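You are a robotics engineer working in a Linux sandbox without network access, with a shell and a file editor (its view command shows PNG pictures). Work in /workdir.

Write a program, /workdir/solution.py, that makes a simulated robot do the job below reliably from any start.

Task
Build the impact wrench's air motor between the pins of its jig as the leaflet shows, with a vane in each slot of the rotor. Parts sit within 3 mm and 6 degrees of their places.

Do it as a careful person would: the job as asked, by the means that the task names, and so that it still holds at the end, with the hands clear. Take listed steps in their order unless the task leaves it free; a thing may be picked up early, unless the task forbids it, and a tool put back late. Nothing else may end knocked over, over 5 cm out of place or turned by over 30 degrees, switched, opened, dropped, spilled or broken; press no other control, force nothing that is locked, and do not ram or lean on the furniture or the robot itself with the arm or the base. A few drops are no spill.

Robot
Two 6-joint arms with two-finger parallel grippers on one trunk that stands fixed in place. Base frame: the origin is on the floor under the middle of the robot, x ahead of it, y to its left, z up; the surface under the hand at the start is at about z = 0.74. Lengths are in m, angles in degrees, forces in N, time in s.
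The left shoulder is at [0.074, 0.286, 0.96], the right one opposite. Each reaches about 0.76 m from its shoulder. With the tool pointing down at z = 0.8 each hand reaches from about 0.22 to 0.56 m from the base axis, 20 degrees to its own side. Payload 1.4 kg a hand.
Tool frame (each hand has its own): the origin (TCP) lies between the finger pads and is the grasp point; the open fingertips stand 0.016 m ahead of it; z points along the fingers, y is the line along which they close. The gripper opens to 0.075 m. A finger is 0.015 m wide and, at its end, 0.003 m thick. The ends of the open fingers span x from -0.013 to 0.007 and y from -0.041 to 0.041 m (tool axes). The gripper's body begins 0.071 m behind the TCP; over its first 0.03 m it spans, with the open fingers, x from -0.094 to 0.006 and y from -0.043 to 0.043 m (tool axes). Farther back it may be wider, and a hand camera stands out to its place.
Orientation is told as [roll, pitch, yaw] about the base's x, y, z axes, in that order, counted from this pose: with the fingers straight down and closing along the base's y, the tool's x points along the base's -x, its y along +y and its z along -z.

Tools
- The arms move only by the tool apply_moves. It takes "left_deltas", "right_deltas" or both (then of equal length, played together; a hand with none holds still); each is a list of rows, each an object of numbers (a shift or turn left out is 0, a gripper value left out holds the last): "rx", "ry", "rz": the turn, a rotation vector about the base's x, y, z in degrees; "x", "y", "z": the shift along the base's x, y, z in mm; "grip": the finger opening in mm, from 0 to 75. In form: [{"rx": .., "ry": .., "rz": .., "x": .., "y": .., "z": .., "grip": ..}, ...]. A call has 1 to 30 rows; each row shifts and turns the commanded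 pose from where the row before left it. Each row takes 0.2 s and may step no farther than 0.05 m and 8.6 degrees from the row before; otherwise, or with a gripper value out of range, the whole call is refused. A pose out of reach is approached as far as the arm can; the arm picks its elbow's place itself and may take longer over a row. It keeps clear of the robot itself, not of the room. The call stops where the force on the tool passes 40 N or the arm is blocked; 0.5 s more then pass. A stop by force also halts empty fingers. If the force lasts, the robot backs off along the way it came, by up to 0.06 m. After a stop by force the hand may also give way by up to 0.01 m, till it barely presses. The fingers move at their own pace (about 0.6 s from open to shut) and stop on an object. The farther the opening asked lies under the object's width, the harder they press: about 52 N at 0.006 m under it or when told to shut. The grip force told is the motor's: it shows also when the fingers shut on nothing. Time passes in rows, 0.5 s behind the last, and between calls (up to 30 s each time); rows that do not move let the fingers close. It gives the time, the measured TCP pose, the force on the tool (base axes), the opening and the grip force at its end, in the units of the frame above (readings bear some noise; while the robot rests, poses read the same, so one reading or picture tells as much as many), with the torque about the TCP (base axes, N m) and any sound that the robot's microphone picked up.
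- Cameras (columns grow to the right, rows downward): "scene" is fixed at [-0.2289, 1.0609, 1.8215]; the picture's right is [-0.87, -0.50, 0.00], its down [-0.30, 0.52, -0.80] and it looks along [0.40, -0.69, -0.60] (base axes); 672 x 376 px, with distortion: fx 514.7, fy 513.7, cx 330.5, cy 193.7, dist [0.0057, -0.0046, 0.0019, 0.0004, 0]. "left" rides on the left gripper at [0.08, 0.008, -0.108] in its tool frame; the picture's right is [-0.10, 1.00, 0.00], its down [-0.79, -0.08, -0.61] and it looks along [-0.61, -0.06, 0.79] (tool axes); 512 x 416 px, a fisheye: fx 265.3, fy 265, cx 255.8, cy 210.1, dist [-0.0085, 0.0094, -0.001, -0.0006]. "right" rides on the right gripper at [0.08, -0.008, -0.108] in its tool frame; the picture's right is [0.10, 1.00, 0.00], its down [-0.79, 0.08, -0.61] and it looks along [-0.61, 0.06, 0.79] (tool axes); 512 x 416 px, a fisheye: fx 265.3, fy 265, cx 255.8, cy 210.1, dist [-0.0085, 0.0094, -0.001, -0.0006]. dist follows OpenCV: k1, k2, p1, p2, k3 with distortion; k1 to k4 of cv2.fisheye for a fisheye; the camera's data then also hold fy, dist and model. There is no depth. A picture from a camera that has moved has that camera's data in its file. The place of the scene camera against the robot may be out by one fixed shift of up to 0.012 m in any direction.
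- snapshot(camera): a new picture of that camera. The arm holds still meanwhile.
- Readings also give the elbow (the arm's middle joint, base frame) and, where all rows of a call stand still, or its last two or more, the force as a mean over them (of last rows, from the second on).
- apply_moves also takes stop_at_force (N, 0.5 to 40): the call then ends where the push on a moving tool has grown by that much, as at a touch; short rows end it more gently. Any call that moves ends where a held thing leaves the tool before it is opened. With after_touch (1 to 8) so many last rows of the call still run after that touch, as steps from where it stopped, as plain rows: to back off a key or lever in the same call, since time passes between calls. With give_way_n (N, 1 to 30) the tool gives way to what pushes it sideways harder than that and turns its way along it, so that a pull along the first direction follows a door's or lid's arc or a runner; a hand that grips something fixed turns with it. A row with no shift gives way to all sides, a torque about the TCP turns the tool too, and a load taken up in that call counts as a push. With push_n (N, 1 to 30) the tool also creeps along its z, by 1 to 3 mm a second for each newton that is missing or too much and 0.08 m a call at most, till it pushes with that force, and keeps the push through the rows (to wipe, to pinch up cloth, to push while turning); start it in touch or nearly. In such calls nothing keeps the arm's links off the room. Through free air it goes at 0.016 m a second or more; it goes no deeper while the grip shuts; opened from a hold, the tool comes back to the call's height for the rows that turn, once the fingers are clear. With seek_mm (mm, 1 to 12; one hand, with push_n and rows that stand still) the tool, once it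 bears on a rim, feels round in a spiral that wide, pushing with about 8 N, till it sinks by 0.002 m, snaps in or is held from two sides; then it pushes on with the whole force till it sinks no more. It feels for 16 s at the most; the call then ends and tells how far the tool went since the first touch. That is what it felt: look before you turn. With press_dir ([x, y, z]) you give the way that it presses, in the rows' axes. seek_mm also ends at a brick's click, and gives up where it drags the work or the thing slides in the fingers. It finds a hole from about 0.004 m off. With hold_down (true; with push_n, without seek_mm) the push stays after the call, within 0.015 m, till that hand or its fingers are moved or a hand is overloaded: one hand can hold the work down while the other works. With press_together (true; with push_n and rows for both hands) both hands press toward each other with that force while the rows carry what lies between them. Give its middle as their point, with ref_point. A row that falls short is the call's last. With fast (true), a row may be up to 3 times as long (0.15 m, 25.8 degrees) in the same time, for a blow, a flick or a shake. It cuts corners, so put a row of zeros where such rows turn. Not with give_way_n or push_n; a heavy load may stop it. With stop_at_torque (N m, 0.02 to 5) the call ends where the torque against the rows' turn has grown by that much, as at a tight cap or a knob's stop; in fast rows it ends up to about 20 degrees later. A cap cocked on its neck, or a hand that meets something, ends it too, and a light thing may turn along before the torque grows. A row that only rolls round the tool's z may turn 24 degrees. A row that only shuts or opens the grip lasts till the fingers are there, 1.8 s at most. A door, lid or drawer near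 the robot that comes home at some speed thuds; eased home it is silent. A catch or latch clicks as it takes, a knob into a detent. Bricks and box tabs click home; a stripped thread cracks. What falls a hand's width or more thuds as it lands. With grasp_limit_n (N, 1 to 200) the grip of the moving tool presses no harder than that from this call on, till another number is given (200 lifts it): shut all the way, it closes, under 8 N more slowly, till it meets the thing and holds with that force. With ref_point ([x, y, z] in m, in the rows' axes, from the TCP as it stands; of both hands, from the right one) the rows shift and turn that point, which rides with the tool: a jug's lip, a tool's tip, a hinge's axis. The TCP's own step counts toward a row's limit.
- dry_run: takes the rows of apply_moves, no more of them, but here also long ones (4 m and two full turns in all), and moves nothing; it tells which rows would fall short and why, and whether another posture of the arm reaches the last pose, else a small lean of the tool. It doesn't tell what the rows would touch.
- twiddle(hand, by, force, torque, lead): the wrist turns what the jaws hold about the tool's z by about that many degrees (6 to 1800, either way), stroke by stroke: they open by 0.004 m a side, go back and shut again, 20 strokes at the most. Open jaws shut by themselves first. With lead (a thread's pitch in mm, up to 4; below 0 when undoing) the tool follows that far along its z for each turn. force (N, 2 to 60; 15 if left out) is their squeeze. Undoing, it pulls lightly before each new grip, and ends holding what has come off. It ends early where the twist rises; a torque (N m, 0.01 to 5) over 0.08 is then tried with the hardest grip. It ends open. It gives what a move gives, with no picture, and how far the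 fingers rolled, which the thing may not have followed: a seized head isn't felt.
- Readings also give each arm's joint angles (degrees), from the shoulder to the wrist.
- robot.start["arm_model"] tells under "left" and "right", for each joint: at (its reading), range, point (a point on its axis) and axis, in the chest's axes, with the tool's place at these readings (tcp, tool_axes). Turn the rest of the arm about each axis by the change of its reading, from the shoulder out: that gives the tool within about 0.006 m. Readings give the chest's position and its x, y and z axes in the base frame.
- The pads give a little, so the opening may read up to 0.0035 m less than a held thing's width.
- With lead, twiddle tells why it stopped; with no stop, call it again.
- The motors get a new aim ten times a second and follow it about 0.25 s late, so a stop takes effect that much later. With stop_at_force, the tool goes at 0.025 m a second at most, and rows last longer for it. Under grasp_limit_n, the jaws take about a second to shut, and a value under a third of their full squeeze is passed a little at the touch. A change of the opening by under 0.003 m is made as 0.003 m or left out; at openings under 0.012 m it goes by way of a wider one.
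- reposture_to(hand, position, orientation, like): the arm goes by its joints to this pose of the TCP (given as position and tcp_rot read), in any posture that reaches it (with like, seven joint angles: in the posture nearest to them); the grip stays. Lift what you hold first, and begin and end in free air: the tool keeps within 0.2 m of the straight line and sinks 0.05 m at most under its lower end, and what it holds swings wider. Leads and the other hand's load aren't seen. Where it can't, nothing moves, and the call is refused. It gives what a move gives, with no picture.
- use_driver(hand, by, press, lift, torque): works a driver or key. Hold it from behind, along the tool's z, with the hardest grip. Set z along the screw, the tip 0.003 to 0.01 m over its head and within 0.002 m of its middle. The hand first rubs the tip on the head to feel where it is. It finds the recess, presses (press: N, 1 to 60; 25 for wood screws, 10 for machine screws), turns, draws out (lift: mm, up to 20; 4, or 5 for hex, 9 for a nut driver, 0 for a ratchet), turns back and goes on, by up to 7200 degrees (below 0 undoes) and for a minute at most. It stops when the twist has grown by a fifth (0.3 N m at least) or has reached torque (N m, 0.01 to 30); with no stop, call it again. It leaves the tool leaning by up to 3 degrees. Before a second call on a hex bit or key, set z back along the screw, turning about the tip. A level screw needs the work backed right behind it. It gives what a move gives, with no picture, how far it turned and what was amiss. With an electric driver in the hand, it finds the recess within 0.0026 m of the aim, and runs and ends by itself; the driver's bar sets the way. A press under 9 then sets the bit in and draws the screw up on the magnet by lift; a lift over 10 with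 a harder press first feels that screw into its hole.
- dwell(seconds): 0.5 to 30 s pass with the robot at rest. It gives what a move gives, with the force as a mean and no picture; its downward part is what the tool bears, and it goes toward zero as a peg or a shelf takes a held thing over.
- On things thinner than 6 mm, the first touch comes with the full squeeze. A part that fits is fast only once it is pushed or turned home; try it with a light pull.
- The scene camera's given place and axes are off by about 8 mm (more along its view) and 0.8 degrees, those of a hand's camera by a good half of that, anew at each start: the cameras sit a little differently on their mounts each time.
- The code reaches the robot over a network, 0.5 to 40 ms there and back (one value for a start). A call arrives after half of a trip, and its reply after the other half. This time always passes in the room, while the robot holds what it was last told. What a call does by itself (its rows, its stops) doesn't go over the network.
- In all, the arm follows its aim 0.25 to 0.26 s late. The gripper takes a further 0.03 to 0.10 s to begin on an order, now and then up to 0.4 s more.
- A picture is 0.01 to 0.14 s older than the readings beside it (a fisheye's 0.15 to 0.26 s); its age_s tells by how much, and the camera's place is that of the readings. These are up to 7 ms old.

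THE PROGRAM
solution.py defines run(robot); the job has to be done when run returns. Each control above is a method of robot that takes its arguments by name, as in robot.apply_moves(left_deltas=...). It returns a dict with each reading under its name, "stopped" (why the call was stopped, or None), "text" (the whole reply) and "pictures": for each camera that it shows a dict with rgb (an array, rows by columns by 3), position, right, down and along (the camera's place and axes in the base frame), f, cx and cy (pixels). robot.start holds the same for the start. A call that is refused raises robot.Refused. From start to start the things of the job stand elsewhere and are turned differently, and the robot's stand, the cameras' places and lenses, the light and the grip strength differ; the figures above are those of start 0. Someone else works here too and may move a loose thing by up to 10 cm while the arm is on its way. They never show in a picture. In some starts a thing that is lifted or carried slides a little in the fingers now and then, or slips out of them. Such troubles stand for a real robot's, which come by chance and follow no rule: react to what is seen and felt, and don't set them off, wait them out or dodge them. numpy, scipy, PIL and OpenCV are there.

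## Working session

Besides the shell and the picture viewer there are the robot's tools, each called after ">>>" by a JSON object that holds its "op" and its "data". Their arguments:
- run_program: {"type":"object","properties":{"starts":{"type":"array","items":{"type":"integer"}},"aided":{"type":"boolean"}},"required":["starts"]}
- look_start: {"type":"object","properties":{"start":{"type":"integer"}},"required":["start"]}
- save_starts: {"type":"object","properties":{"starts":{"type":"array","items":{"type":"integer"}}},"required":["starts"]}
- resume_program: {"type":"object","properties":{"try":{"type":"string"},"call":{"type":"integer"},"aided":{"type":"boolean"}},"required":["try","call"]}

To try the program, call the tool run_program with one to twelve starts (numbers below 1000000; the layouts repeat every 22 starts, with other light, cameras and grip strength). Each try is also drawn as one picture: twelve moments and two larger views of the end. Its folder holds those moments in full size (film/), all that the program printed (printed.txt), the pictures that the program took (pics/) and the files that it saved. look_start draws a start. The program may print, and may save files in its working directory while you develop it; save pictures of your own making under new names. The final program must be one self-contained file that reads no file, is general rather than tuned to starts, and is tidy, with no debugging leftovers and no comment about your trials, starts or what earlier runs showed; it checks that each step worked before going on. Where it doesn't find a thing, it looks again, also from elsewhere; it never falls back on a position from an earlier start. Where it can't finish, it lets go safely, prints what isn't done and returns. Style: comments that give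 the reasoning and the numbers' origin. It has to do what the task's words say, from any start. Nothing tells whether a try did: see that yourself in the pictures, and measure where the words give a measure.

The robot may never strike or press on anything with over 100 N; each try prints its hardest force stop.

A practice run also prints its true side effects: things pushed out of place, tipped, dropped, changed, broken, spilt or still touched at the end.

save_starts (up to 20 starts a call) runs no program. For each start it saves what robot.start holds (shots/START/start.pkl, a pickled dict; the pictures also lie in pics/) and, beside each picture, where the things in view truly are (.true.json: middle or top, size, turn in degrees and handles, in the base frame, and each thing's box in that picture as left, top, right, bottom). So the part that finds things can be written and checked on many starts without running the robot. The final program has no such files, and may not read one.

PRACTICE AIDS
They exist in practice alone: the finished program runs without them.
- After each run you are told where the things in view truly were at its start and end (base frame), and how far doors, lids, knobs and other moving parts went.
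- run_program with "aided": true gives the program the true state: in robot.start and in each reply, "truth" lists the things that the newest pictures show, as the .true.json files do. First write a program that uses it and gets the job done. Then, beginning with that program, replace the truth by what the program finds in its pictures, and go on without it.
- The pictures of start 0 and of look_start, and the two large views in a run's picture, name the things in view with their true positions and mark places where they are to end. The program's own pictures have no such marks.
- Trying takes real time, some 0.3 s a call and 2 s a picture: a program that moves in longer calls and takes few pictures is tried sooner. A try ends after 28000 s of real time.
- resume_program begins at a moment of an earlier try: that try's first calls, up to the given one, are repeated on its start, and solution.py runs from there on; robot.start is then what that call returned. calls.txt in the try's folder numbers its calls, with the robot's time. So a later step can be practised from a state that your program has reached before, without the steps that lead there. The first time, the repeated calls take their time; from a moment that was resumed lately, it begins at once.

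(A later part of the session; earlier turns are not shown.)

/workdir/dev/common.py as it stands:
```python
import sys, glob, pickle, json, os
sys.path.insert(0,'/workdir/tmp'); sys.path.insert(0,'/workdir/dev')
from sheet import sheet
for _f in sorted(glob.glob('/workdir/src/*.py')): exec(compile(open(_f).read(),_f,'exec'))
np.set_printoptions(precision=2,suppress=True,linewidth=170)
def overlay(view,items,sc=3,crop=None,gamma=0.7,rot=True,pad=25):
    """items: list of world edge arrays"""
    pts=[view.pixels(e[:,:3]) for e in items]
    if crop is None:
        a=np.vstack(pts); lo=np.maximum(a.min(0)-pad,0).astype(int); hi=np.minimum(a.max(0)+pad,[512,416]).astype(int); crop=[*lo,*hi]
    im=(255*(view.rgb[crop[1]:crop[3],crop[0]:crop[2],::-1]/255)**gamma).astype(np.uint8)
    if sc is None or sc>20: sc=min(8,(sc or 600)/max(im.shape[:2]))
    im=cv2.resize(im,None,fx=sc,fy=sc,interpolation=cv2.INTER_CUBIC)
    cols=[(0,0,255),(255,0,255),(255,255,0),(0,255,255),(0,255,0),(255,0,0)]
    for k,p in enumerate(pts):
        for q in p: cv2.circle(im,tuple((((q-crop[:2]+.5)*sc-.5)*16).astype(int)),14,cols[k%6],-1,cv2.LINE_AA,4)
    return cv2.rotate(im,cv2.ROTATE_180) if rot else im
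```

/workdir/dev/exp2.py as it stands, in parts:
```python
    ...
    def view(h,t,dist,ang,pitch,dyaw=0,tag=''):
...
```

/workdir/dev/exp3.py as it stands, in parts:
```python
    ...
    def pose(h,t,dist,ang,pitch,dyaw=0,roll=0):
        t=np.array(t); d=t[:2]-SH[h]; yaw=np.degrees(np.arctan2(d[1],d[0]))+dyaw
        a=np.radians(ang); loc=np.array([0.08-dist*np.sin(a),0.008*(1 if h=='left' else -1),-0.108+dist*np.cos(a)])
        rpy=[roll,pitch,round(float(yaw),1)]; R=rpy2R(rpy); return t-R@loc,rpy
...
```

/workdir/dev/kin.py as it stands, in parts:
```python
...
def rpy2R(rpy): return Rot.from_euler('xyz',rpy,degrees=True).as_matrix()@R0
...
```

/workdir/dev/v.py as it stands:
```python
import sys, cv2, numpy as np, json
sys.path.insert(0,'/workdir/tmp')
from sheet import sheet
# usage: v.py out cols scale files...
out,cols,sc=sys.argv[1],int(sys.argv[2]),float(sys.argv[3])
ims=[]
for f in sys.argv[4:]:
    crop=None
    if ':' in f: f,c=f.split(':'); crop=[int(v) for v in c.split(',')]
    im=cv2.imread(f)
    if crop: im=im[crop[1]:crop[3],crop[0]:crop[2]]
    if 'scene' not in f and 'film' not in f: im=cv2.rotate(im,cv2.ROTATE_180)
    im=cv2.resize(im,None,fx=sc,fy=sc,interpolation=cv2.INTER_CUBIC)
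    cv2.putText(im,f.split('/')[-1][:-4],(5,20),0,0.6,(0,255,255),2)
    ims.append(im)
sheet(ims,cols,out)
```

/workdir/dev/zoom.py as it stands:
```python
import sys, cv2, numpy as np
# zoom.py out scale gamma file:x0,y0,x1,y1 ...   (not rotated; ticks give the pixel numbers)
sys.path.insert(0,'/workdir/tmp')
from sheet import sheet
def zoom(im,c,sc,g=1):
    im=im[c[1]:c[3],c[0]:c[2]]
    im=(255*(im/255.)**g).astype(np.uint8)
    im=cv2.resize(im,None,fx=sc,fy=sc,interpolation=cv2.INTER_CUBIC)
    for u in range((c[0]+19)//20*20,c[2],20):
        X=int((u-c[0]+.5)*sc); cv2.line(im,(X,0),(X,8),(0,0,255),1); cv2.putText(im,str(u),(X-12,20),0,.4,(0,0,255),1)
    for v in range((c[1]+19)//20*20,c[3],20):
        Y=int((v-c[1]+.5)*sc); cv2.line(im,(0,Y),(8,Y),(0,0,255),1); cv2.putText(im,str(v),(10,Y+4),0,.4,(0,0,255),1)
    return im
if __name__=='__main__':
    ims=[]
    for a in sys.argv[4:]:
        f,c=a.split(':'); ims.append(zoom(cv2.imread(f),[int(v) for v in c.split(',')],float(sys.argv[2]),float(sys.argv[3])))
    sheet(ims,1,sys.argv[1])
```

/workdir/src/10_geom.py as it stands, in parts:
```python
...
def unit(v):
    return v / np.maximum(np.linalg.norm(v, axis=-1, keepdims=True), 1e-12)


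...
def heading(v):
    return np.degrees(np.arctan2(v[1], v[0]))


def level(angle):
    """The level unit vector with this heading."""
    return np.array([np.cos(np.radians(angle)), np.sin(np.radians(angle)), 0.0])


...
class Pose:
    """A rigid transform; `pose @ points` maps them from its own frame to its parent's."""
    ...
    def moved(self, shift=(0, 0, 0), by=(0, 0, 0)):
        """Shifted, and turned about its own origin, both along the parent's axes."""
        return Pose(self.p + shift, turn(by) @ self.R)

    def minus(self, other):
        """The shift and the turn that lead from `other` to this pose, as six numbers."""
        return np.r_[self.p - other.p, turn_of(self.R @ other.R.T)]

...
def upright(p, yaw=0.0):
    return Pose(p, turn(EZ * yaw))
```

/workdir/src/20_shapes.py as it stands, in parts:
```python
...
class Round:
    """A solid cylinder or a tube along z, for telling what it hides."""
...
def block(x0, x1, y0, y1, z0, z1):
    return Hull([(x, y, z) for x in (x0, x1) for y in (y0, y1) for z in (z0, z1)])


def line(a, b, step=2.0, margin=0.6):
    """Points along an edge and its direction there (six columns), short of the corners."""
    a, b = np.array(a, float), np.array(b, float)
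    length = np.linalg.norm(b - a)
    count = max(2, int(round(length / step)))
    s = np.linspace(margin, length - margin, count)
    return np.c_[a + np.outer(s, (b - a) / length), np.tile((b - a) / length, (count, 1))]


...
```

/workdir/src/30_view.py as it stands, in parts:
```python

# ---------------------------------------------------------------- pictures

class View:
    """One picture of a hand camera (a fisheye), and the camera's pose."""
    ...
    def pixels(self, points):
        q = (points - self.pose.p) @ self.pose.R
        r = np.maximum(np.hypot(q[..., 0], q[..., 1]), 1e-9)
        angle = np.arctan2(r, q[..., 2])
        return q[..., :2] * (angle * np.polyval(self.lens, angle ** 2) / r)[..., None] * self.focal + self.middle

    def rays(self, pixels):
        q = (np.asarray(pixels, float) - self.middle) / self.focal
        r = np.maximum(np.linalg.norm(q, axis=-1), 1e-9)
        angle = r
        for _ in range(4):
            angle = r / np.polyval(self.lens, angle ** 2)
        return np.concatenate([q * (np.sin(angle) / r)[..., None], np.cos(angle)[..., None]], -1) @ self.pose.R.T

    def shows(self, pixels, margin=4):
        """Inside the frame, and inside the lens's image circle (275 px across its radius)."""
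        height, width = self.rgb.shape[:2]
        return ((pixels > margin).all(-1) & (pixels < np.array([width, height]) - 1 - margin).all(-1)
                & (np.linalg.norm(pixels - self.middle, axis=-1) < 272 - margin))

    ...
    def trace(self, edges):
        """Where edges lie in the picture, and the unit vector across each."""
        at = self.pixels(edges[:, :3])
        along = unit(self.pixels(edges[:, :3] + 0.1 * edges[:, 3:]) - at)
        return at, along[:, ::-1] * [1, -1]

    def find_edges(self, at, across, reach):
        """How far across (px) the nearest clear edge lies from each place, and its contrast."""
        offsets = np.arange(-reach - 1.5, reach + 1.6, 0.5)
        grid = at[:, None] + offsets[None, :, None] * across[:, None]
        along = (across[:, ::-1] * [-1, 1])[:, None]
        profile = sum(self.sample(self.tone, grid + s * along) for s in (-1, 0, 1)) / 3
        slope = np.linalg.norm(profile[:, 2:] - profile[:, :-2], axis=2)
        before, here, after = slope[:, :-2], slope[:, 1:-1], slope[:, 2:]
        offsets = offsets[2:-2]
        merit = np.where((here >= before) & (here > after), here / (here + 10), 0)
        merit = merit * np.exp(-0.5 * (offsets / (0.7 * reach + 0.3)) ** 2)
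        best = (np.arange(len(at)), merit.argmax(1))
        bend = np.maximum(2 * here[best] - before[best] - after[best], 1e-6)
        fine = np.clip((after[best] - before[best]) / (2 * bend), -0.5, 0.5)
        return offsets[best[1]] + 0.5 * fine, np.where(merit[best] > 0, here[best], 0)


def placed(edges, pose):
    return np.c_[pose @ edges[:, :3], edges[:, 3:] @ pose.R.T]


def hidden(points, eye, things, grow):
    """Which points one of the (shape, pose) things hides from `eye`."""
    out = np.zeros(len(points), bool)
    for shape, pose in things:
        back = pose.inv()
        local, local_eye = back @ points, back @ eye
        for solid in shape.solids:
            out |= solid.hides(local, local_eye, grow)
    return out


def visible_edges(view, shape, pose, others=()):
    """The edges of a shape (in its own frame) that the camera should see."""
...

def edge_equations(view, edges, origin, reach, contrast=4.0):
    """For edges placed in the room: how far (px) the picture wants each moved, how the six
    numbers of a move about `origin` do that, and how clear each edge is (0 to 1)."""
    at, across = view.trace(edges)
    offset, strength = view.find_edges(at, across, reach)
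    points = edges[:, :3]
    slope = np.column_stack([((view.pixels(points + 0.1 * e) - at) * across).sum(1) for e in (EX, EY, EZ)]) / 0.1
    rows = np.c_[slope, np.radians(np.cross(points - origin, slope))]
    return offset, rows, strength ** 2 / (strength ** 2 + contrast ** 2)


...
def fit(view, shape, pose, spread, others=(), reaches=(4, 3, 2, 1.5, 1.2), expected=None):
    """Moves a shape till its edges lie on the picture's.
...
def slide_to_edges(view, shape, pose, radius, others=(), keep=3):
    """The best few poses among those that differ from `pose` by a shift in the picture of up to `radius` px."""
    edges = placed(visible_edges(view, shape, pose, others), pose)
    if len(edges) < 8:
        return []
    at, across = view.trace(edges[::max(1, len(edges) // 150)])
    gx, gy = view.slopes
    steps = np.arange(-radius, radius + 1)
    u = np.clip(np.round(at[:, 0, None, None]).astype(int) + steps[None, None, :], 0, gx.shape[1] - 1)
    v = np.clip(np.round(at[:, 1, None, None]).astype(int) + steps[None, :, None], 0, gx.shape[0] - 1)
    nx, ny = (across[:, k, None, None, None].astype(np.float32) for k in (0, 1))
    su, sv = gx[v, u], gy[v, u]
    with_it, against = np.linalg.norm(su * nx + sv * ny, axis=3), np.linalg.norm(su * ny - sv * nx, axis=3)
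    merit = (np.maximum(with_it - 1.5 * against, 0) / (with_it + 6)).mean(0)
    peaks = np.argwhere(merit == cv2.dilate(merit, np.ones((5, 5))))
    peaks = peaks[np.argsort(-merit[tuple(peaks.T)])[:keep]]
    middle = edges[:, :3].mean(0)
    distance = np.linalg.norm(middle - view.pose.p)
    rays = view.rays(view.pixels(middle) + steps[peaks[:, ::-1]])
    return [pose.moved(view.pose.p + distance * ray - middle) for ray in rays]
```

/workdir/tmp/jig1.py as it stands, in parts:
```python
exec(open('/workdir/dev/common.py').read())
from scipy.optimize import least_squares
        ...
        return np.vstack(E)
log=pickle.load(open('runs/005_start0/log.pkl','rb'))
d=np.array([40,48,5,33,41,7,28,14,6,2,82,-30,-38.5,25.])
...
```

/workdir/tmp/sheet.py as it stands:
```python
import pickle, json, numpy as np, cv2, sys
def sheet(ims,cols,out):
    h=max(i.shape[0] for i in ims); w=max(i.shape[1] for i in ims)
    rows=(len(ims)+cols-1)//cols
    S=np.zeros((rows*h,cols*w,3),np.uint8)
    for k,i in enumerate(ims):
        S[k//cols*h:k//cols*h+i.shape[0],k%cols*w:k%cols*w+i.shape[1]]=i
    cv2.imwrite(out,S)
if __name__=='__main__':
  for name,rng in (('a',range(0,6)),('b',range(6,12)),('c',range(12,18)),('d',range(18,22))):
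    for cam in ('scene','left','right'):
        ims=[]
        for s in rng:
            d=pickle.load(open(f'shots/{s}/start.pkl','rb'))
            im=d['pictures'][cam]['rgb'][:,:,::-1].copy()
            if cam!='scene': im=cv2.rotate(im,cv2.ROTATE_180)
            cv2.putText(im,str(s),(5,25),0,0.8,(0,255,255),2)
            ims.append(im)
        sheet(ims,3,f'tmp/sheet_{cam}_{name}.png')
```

View /workdir/tmp/a.png

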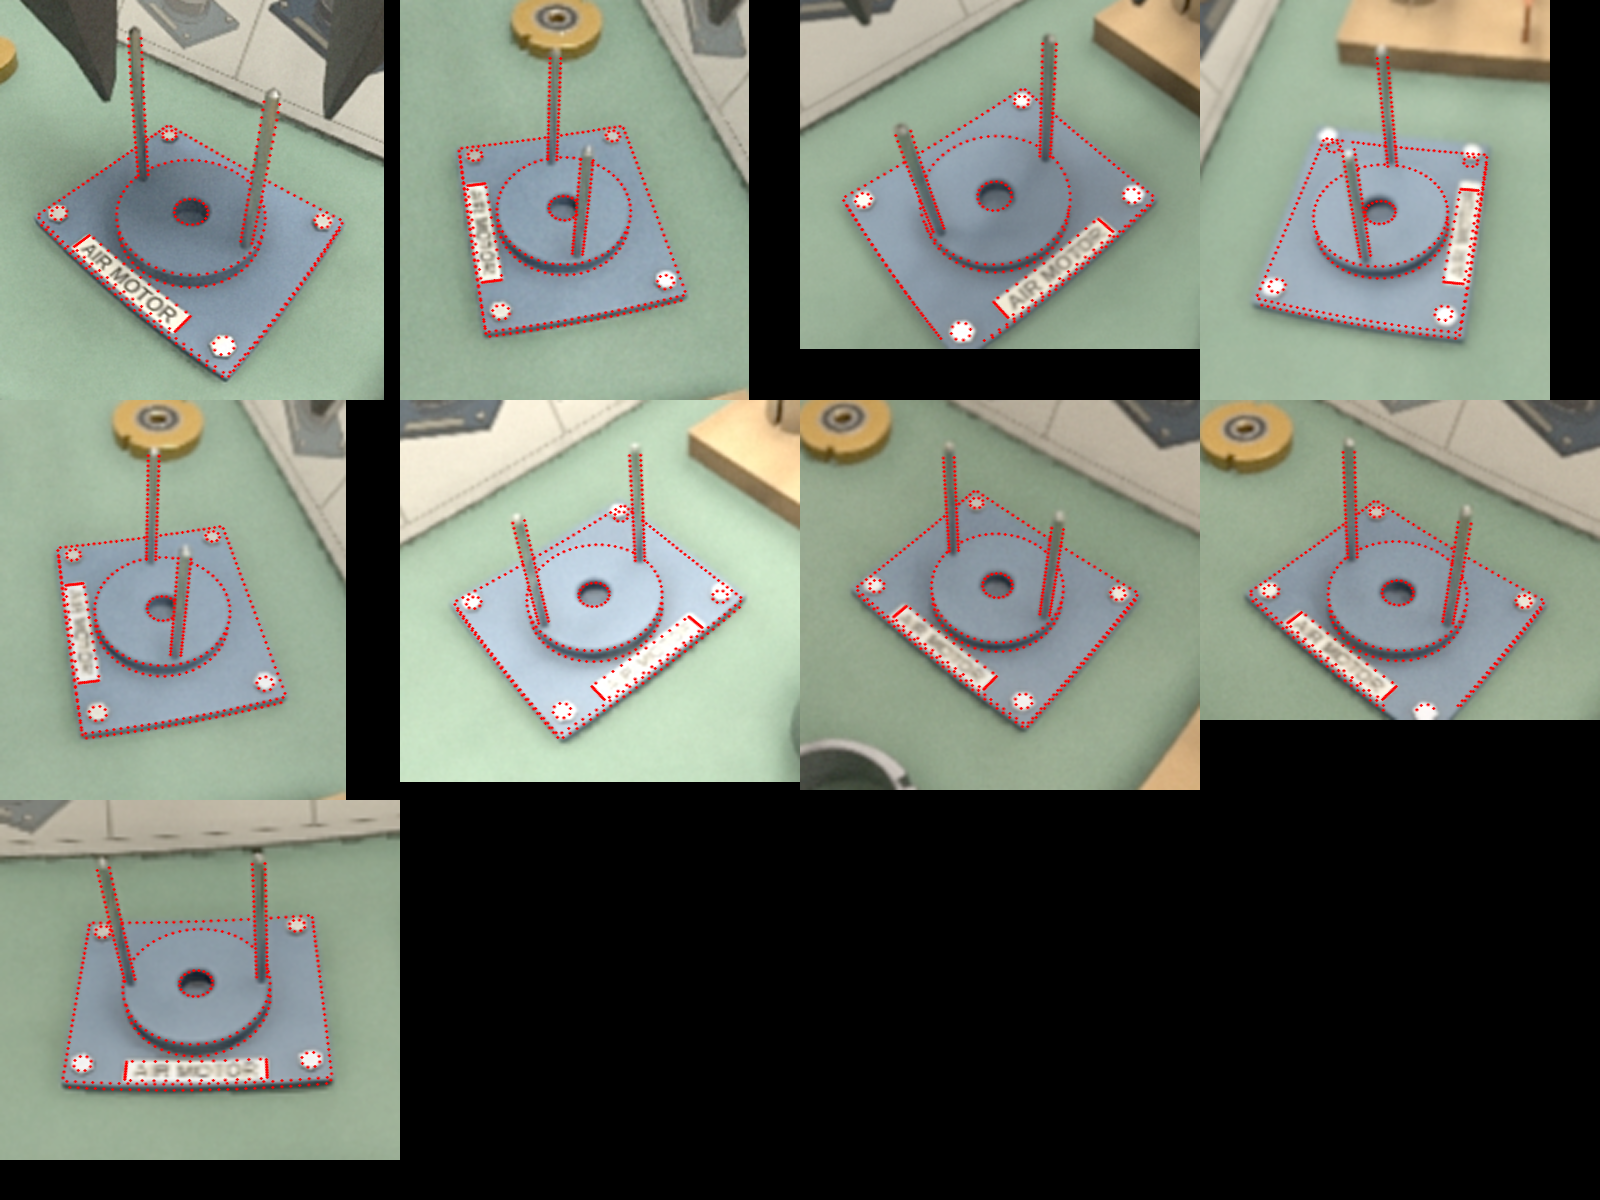

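```bash
cd /workdir; python3 - <<'E'
s=open('src/20_shapes.py').read()
i=s.index('def line(')
s=s[:i]+'''# An edge is sampled as rows of seven numbers: a point, the edge's direction, and its kind.
# The kind tells what is known of its two sides: seen from the camera, the side to the left
# of the direction is the brighter, the bluer, ... one. (Weights of red, green and blue.)
ANY, BRIGHT, DARK, BLUE, RED, NOT_GREEN = range(6)
KINDS = unit(np.array([(0, 0, 0), (1, 1, 1), (-1, -1, -1), (-0.3, -0.7, 1), (1, -0.8, -0.2), (0.7, -1, 0.3)], np.float32))


def line(a, b, kind=ANY, step=2.0, margin=0.6):
    a, b = np.array(a, float), np.array(b, float)
    length = np.linalg.norm(b - a)
    count = max(2, int(round(length / step)))
    s = np.linspace(margin, length - margin, count)
    return np.c_[a + np.outer(s, (b - a) / length), np.tile(np.r_[(b - a) / length, kind], (count, 1))]


def path(corners, kind=ANY, step=2.0):
    return np.vstack([line(a, b, kind, step) for a, b in zip(corners, corners[1:])])


def rectangle(x0, x1, y0, y1, z, kind=ANY, step=2.0):
    """Counter-clockwise from above, so that the kind tells of the inside; likewise for arcs."""
    return path([(x0, y0, z), (x1, y0, z), (x1, y1, z), (x0, y1, z), (x0, y0, z)], kind, step)


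def arc(radius, z, kind=ANY, first=0.0, last=360.0, step=2.0, centre=(0, 0)):
    count = max(3, int(np.radians(last - first) * radius / step))
    a = np.radians(first + (last - first) * (np.arange(count) + 0.5) / count)
    c, s = np.cos(a), np.sin(a)
    return np.c_[centre[0] + radius * c, centre[1] + radius * s, z + 0 * a, -s, c, 0 * a, kind + 0 * a]


def flanks(radius, z0, z1, eye, kind=ANY, step=2.0, centre=(0, 0)):
    """The two outlines of a cylinder's side as seen from `eye`."""
    to_eye = eye[:2] - centre
    distance = np.linalg.norm(to_eye)
    if distance < 1.2 * radius:
        return np.zeros((0, 7))
    spread = np.degrees(np.arccos(radius / distance))
    left, right = (np.r_[centre, 0] + radius * level(heading(to_eye) + side * spread) for side in (-1, 1))
    return np.vstack([line(left + EZ * z1, left + EZ * z0, kind, step), line(right + EZ * z0, right + EZ * z1, kind, step)])


def placed(edges, pose):
    return np.c_[pose @ edges[:, :3], edges[:, 3:6] @ pose.R.T, edges[:, 6]]


def spun(edges, angles):
    """Copies of some edges, turned about z."""
    return np.vstack([placed(edges, upright((0, 0, 0), a)) for a in angles])

'''
open('src/20_shapes.py','w').write(s)
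s=open('src/30_view.py').read()
s=s.replace('''def placed(edges, pose):
    return np.c_[pose @ edges[:, :3], edges[:, 3:] @ pose.R.T]


''','')
s=s.replace('''"""Where edges lie in the picture, and the unit vector across each."""''','''"""Where edges lie in the picture, and the unit vector from each toward its left side."""''')
s=s.replace("0.1 * edges[:, 3:])","0.1 * edges[:, 3:6])")
s=s.replace("def find_edges(self, at, across, reach):","def find_edges(self, at, across, kinds, reach):")
s=s.replace("slope = np.linalg.norm(profile[:, 2:] - profile[:, :-2], axis=2)","slope = contrast(profile[:, 2:] - profile[:, :-2], kinds)")
s=s.replace("view.find_edges(at, across, reach)","view.find_edges(at, across, edges[:, 6], reach)")
s=s.replace("reach, contrast=4.0):","reach):").replace("strength ** 2 + contrast ** 2","strength ** 2 + 3.0 ** 2")
s=s.replace('''def hidden(''','''def contrast(change, kinds):
    """How much of a change of colour (edges first, colours last) is of each edge's kind."""
    shape = (-1,) + (1,) * (change.ndim - 2)
    signed = (change * KINDS[kinds.astype(int)].reshape(shape + (3,))).sum(-1)
    return np.where(kinds.reshape(shape) == ANY, np.linalg.norm(change, axis=-1), np.maximum(signed, 0))


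def hidden(''')
s=s.replace('''    at, across = view.trace(edges[::max(1, len(edges) // 150)])''','''    edges = edges[::max(1, len(edges) // 150)]
    at, across = view.trace(edges)''')
s=s.replace('''with_it, against = np.linalg.norm(su * nx + sv * ny, axis=3), np.linalg.norm(su * ny - sv * nx, axis=3)
    merit = (np.maximum(with_it - 1.5 * against, 0) / (with_it + 6)).mean(0)''','''with_it, against = contrast(su * nx + sv * ny, edges[:, 6]), np.linalg.norm(su * ny - sv * nx, axis=3)
    merit = (np.maximum(with_it - against, 0) / (with_it + 4)).mean(0)''')
open('src/30_view.py','w').write(s)
E
cat > tmp/jig2.py <<'E'
exec(open('/workdir/dev/common.py').read())
from scipy.optimize import least_squares
import time
class JigD:
    names='bx by bz sx sy sz R hz hr pr tz lx0 lx1 ly sr'.split()
    def __init__(s,d):
        s.d=d; bx,by,bz,sx,sy,sz,R,hz,hr,pr,tz,lx0,lx1,ly,sr=d
        s.solids=[block(-bx,bx,-by,by,0,bz),Round(R,0,hz,bore=hr),Round(pr,0,tz,(0,25)),Round(pr,0,tz,(0,-25))]
    def edges(s,eye):
        bx,by,bz,sx,sy,sz,R,hz,hr,pr,tz,lx0,lx1,ly,sr=s.d
        def L(a,b,n,k):
            a,b=np.array(a,float),np.array(b,float); t=(np.arange(n)+.5)/n
            return np.c_[a+np.outer(t,b-a),np.tile(np.r_[unit(b-a),k],(n,1))]
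        def A(r,z,n,k,c=(0,0)): return arc(r,z,k,step=2*np.pi*r/(n+.5),centre=c)
        c=np.array([(-bx,-by,0),(bx,-by,0),(bx,by,0),(-bx,by,0),(-bx,-by,0)]); E=[]
        for a,b in zip(c,c[1:]):
            faces=np.cross(b-a,eye-a)[2]<0
            E.append(L(a+EZ*bz*(not faces),b+EZ*bz*(not faces),36,BLUE))
        c=np.array([(lx1,-ly,bz),(lx0,-ly,bz),(lx0,ly,bz),(lx1,ly,bz),(lx1,-ly,bz)])
        E+=[L(a,b,n,BRIGHT) for a,b,n in zip(c,c[1:],(4,20,4,20))]
        E+=[A(R,hz,60,ANY),A(hr,hz,20,DARK)]
        E+=[A(sr,sz,10,BRIGHT,(a*sx,b*sy)) for a in(-1,1) for b in(-1,1)]
        E+=[flanks(pr,hz+2,tz-3,eye,step=(tz-hz-5)/25,centre=(0,y)) for y in(-25,25)]
        for y in (-25,25):
            side=np.cross(EZ,unit(eye-[0,y,tz])); side=unit(side)
            E+=[L(np.array([0,y,tz-.3])+side*.4,np.array([0,y,tz-.3])-side*.4,3,ANY)]
        return np.vstack(E)
d=np.array([40,48,4.7,33,41,7,28,14,6.3,2,82,-30.2,-38.6,25.3,3.4])
J=upright([500,10,740])
views=[]
for run in ('005_start0','006_start0','006_start22','006_start44'):
    log=pickle.load(open(f'runs/{run}/log.pkl','rb'))
    for k,l in enumerate(log):
        if l[0] not in('jig','big'): continue
        v=View(l[2]['pictures'][l[1]]); sh=JigD(d); t=time.time()
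        c=[fit(v,sh,p,[20,20,20,5,5,5],reaches=(6,4,3,2,1.5,1.2)) for dz in (0,15) for p in slide_to_edges(v,sh,J.moved([0,0,dz]),45,keep=2)]
        f=max(c,key=lambda f:f.score)
        print(run,k,l[1],round(f.score,2),f.count,f.pose.minus(J),round(time.time()-t,2))
        v.pose=J@f.pose.inv()@v.pose
        if f.score>.5: views.append(v)
for reach in (2,1.5,1.5,1.2):
    obs=[]
    for v in views:
        sh=JigD(d); eye=J.inv()@v.pose.p; e=sh.edges(eye); P=J@e[:,:3]
        keep=v.shows(v.pixels(P))&~hidden(P,v.pose.p,[(sh,J)],-.3)
        at,ac=v.trace(placed(e,J)); off,c=v.find_edges(at,ac,e[:,6],reach); keep&=c>4
        obs.append((keep,at+off[:,None]*ac,ac,eye,v.pose))
    # Schur-style: per-view Jacobians
    H=np.eye(len(d))*.5; g=np.zeros(len(d)); keepers=[]
    sh=JigD(d); shs=[JigD(d+.01*e) for e in np.eye(len(d))]; rs=[]
    for v,(keep,uv,ac,eye,p0) in zip(views,obs):
        def r(sh,pose): v.pose=pose; return ((v.pixels(J@sh.edges(eye)[:,:3])-uv)*ac).sum(1)[keep]
        r0=r(sh,p0); A=np.column_stack([(r(s,p0)-r0)/.01 for s in shs]); B=np.column_stack([(r(sh,p0.moved(e[:3]*.01,e[3:]*.01))-r0)/.01 for e in np.eye(6)])
        w=1/(1+(r0/.5)**2); A*=w[:,None];B*=w[:,None]; rs.append(r0); r0=r0*w
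        Bi=np.linalg.pinv(B); Ap=A-B@Bi@A; H+=Ap.T@Ap; g-=Ap.T@r0; keepers.append((A,Bi,r0,p0))
    dd=np.linalg.solve(H,g); d=d+dd
    for v,(A,Bi,r0,p0) in zip(views,keepers): y=-Bi@(r0+A@dd); v.pose=p0.moved(y[:3],y[3:])
    print(dict(zip(JigD.names,d.round(2).tolist())),np.median(np.abs(np.concatenate(rs))))
sheet([overlay(v,[placed(visible_edges(v,JigD(d),J),J)],sc=500) for v in views[:8]],4,'tmp/a.png')
E
python3 tmp/jig2.py
```

```text
005_start0 4 left 0.59 375 [-7.86 -1.73 14.96 -1.24  0.29 -0.14] 0.72
005_start0 5 left 0.53 394 [-9.04 -1.39 10.69 -1.73 -0.58 -0.06] 0.68
005_start0 6 right 0.65 407 [ 3.    3.11  9.62  2.57 -2.41  0.27] 0.61
005_start0 7 right 0.61 396 [ 1.18  1.97  9.68  2.91 -2.97  0.12] 0.55
006_start0 39 right 0.16 410 [25.6  14.24 30.74  0.17 -1.39  1.28] 0.55
006_start0 40 right 0.68 410 [-8.61 -2.21  0.72  1.34 -0.69  0.2 ] 0.55
006_start0 41 right 0.69 407 [ 9.3   5.59 17.94  2.21 -2.34  0.14] 0.57
006_start0 42 right 0.67 408 [-1.   10.01 13.85  2.85 -1.71  0.6 ] 0.56
006_start0 43 right 0.69 382 [ 6.06  5.81 17.37  2.63 -2.44  0.25] 0.5
006_start0 50 left 0.58 393 [-6.98 -1.92 18.39 -1.24  0.54  0.13] 0.61
006_start0 51 left 0.63 409 [-10.46  -4.2   19.64  -1.42  -0.04  -0.15] 0.57
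006_start0 52 left 0.62 409 [-14.44 -11.17  17.8   -1.26   0.43  -0.29] 0.46
006_start0 53 left 0.59 409 [-3.01  1.66 22.67 -1.07  0.09 -0.05] 0.43
006_start0 54 left 0.62 339 [-9.15 -3.07 17.35 -1.36 -0.14 -0.1 ] 0.44
006_start22 39 right 0.15 404 [25.39 12.24 30.47 -2.66 -1.43 -1.59] 0.45
006_start22 40 right 0.66 404 [-15.91  -2.51  10.84   1.36  -0.43   0.6 ] 0.44
006_start22 41 right 0.66 404 [ 2.9  -2.72 26.6   1.29 -2.06  0.43] 0.42
006_start22 42 right 0.65 402 [-9.41 13.73 23.3   2.93 -1.12  0.79] 0.45
006_start22 43 right 0.67 368 [-4.5   3.27 24.06  2.63 -2.49  0.4 ] 0.4
006_start22 50 left 0.61 382 [-10.32   1.16  20.54  -1.27   1.54   0.38] 0.42
006_start22 51 left 0.65 410 [-15.26  -0.78  20.46  -1.38   1.09   0.12] 0.41
006_start22 52 left 0.64 409 [-20.16 -11.8   18.39  -2.23   1.57   0.16] 0.42
006_start22 53 left 0.62 411 [-3.74  7.61 23.25 -0.33  1.06  0.28] 0.42
006_start22 54 left 0.65 307 [-12.28  -1.45  13.86  -2.28   0.12  -0.04] 0.39
006_start44 39 right 0.15 358 [  8.58 -33.69   7.97  -1.01  -0.22   0.81] 0.59
006_start44 40 right 0.64 408 [-11.87   6.94   6.84   1.35  -1.25   0.72] 0.58
006_start44 41 right 0.63 402 [ 1.4   6.5  23.86  1.8  -2.62  0.34] 0.54
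006_start44 42 right 0.63 410 [-1.41 17.9  19.79  2.37 -1.72  0.73] 0.48
006_start44 43 right 0.63 386 [ 1.15 11.84 20.98  2.89 -3.21  0.02] 0.37
006_start44 50 left 0.66 408 [  2.36 -10.07   5.88  -1.95   1.64  -0.03] 0.43
006_start44 51 left 0.68 409 [ -0.4  -12.71   8.83  -2.17   1.16  -0.33] 0.51
006_start44 52 left 0.69 405 [ -1.58 -12.68   6.63  -2.66   0.95  -0.63] 0.55
006_start44 53 left 0.68 411 [ -1.54 -13.44  10.85  -1.27   1.27  -0.43] 0.56
006_start44 54 left 0.7 360 [  1.49 -14.19   9.26  -1.99   0.85  -0.58] 0.47
{'bx': 40.63, 'by': 48.54, 'bz': 4.28, 'sx': 33.19, 'sy': 41.09, 'sz': 7.07, 'R': 28.19, 'hz': 13.47, 'hr': 6.47, 'pr': 1.9, 'tz': 82.07, 'lx0': -29.71, 'lx1': -39.08, 'ly': 25.55, 'sr': 3.59} 0.2999383658170674
{'bx': 40.89, 'by': 48.76, 'bz': 4.02, 'sx': 33.25, 'sy': 41.11, 'sz': 7.07, 'R': 28.22, 'hz': 13.13, 'hr': 6.58, 'pr': 1.86, 'tz': 82.05, 'lx0': -29.7, 'lx1': -39.27, 'ly': 25.66, 'sr': 3.7} 0.19312003254890467
{'bx': 41.01, 'by': 48.86, 'bz': 3.87, 'sx': 33.27, 'sy': 41.12, 'sz': 7.06, 'R': 28.2, 'hz': 12.9, 'hr': 6.66, 'pr': 1.84, 'tz': 82.03, 'lx0': -29.68, 'lx1': -39.37, 'ly': 25.72, 'sr': 3.75} 0.16537819057703496
{'bx': 41.07, 'by': 48.92, 'bz': 3.73, 'sx': 33.28, 'sy': 41.12, 'sz': 6.99, 'R': 28.16, 'hz': 12.7, 'hr': 6.71, 'pr': 1.84, 'tz': 82.03, 'lx0': -29.65, 'lx1': -39.43, 'ly': 25.75, 'sr': 3.77} 0.15912181325256866
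```

View /workdir/tmp/a.png

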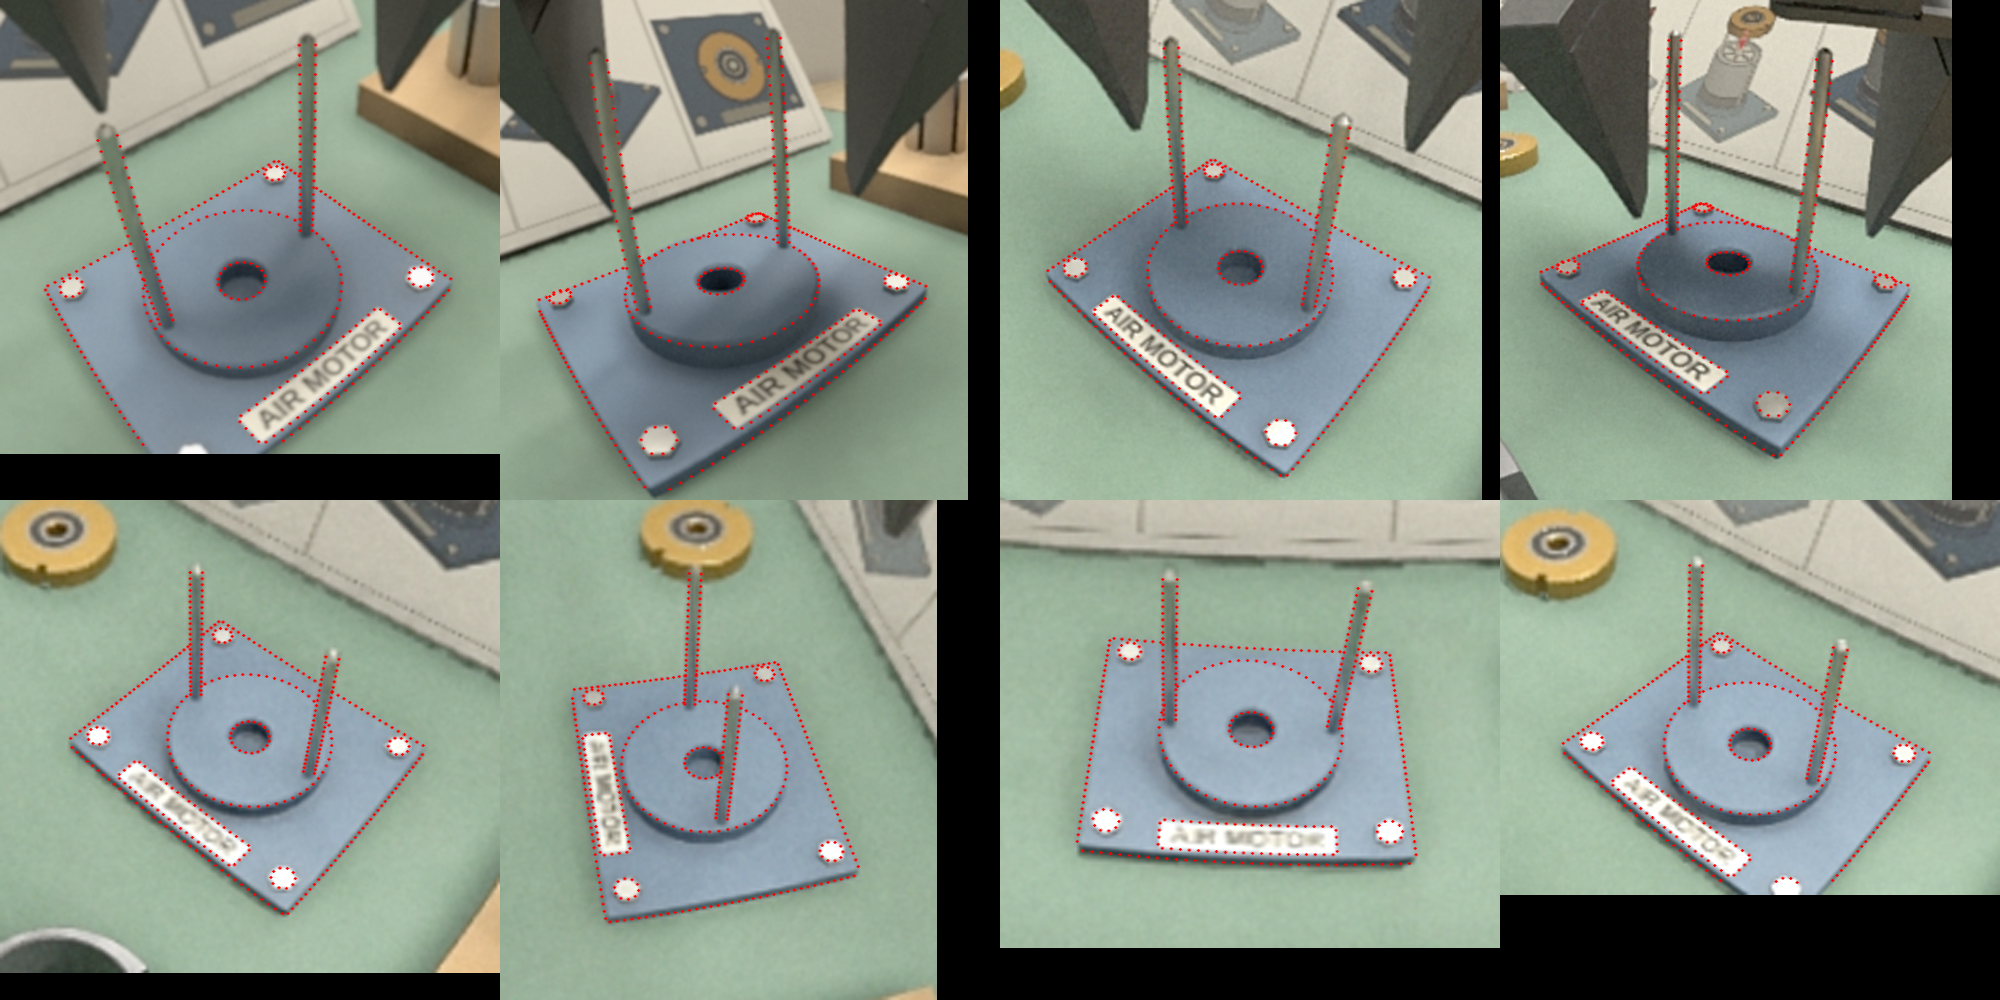

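```bash
cd /workdir; ls runs/006_start0/pics/*.png | tail -2 > tmp/l.txt; ls runs/006_start44/pics/*.png | tail -2 >> tmp/l.txt; cat tmp/l.txt; python3 dev/v.py tmp/a.png 2 1.6 $(cat tmp/l.txt)
```

```text
runs/006_start0/pics/195_left.png
runs/006_start0/pics/200_right.png
runs/006_start44/pics/195_left.png
runs/006_start44/pics/200_right.png
```

View /workdir/tmp/a.png

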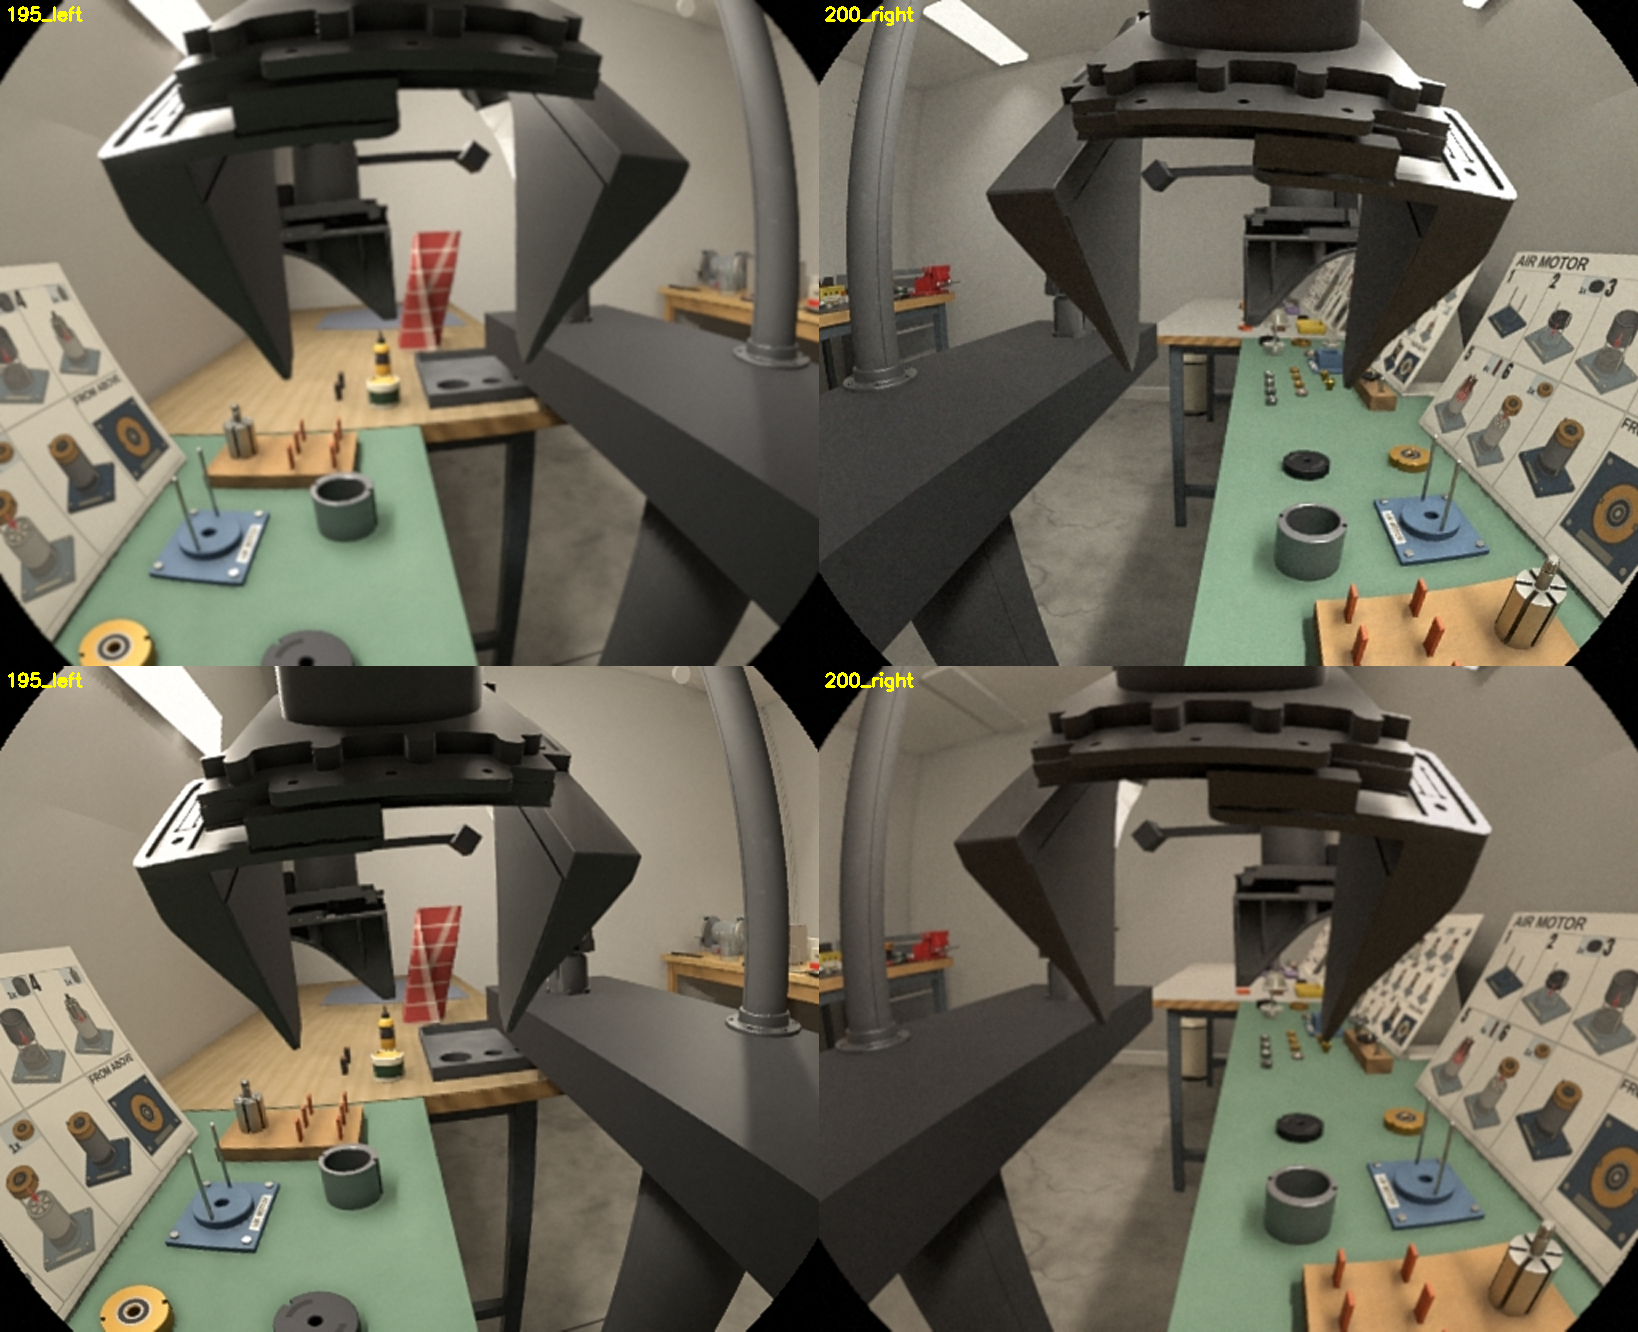

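```bash
cd /workdir; python3 dev/zoom.py tmp/a.png 7 0.6 runs/006_start0/pics/200_right.png:160,205,310,325; cat > tmp/f0.py <<'E'
exec(open('/workdir/dev/common.py').read())
from kin import rpy2R
log=pickle.load(open('runs/006_start0/log.pkl','rb'))
l=log[-1]; v=View(l[2]['pictures']['right']); T=Pose(1000*np.array(l[3]['left_position']),rpy2R(l[3]['left_tcp_rot']))
for u in range(160,311,20):
    r=v.rays(np.array([[u,y] for y in (220,240,260,280,300)],float)); o=T.inv()@v.pose.p; d=r@T.R
    print(u,[tuple((o+d_*(-16-o[1])/d_[1])[[0,2]].round(0).astype(int).tolist()) for d_ in d])
# triangulate own finger corners from two openings (start 0, right camera)
log=pickle.load(open('runs/005_start0/log.pkl','rb')); v=View(log[10][2]['pictures']['right'])
d=pickle.load(open('shots/0/start.pkl','rb'))
for h in ('right','left'):
  for s in range(3):
    d=pickle.load(open(f'shots/{s}/start.pkl','rb'))
    T=Pose(1000*np.array(d[h+'_position']),rpy2R(d[h+'_tcp_rot'])); C=T.inv()@View(d['pictures'][h]).told; print(h,C.p,np.round(C.R.T.ravel()*1000))
d=pickle.load(open('shots/0/start.pkl','rb')); T=Pose(1000*np.array(d['right_position']),rpy2R(d['right_tcp_rot'])); v.pose=T.inv()@View(d['pictures']['right']).told
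for name,sg,a,b in (('tip',1,(318,184),(252,178)),('kink',1,(340,217),(265,209)),('sh',1,(401,279),(313,277)),('corner',1,(407,294),(316,298)),('tip',-1,(181,172),(248,178)),('kink',-1,(157,201),(235,209)),('sh',-1,(100,250),(186,269)),('corner',-1,(78,289),(175,311))):
    ra,rb=v.rays(np.array([a,b],float)); t=np.linalg.lstsq(np.c_[ra,-rb],sg*37.5*EY,rcond=None)[0]; print(name,sg,v.pose.p+t[1]*rb, ra*t[0]-rb*t[1])
E
python3 tmp/f0.py
```

```text
160 [(-118, -19), (-115, -46), (-113, -74), (-111, -101), (-110, -130)]
180 [(-89, -16), (-86, -43), (-84, -70), (-83, -98), (-81, -126)]
200 [(-61, -14), (-59, -41), (-57, -68), (-55, -95), (-53, -123)]
220 [(-34, -12), (-32, -38), (-30, -65), (-28, -92), (-26, -120)]
240 [(-7, -9), (-5, -36), (-3, -63), (-1, -90), (1, -118)]
260 [(20, -7), (22, -34), (24, -61), (26, -88), (28, -116)]
280 [(47, -5), (49, -32), (51, -59), (53, -87), (55, -115)]
300 [(75, -3), (77, -31), (79, -58), (81, -86), (83, -114)]
right [  80.24   -7.68 -108.31] [  97.  995.   -1. -787.   76. -613. -610.   60.  790.]
right [  80.1    -7.58 -108.39] [  97.  995.   -0. -787.   77. -612. -609.   60.  791.]
right [  79.51   -7.57 -108.81] [  98.  995.   -0. -787.   77. -612. -609.   60.  791.]
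left [  79.36    7.82 -108.32] [ -97.  995.   -1. -788.  -78. -611. -608.  -59.  792.]
left [  79.51    7.1  -108.14] [ -98.  995.    0. -787.  -78. -612. -609.  -60.  791.]
left [  80.3     7.69 -108.1 ] [ -96.  995.    0. -787.  -75. -613. -610.  -59.  790.]
tip 1 [ 5.65 -2.39 16.88] [ 0.02 37.5   0.01]
kink 1 [  5.46   4.01 -10.02] [-0.87 37.47 -0.66]
sh 1 [  9.37  19.34 -52.18] [-0.61 37.47 -0.76]
corner 1 [  8.26  19.5  -60.35] [ 0.15 37.5   0.23]
tip -1 [ 5.54 -4.58 16.71] [  0.64 -37.49   0.38]
kink -1 [  5.4   -9.93 -11.67] [  0.77 -37.47   0.6 ]
sh -1 [  2.61 -26.21 -46.79] [  1.91 -37.23   2.5 ]
corner -1 [  4.8  -26.29 -66.5 ] [  0.78 -37.43   1.43]
```

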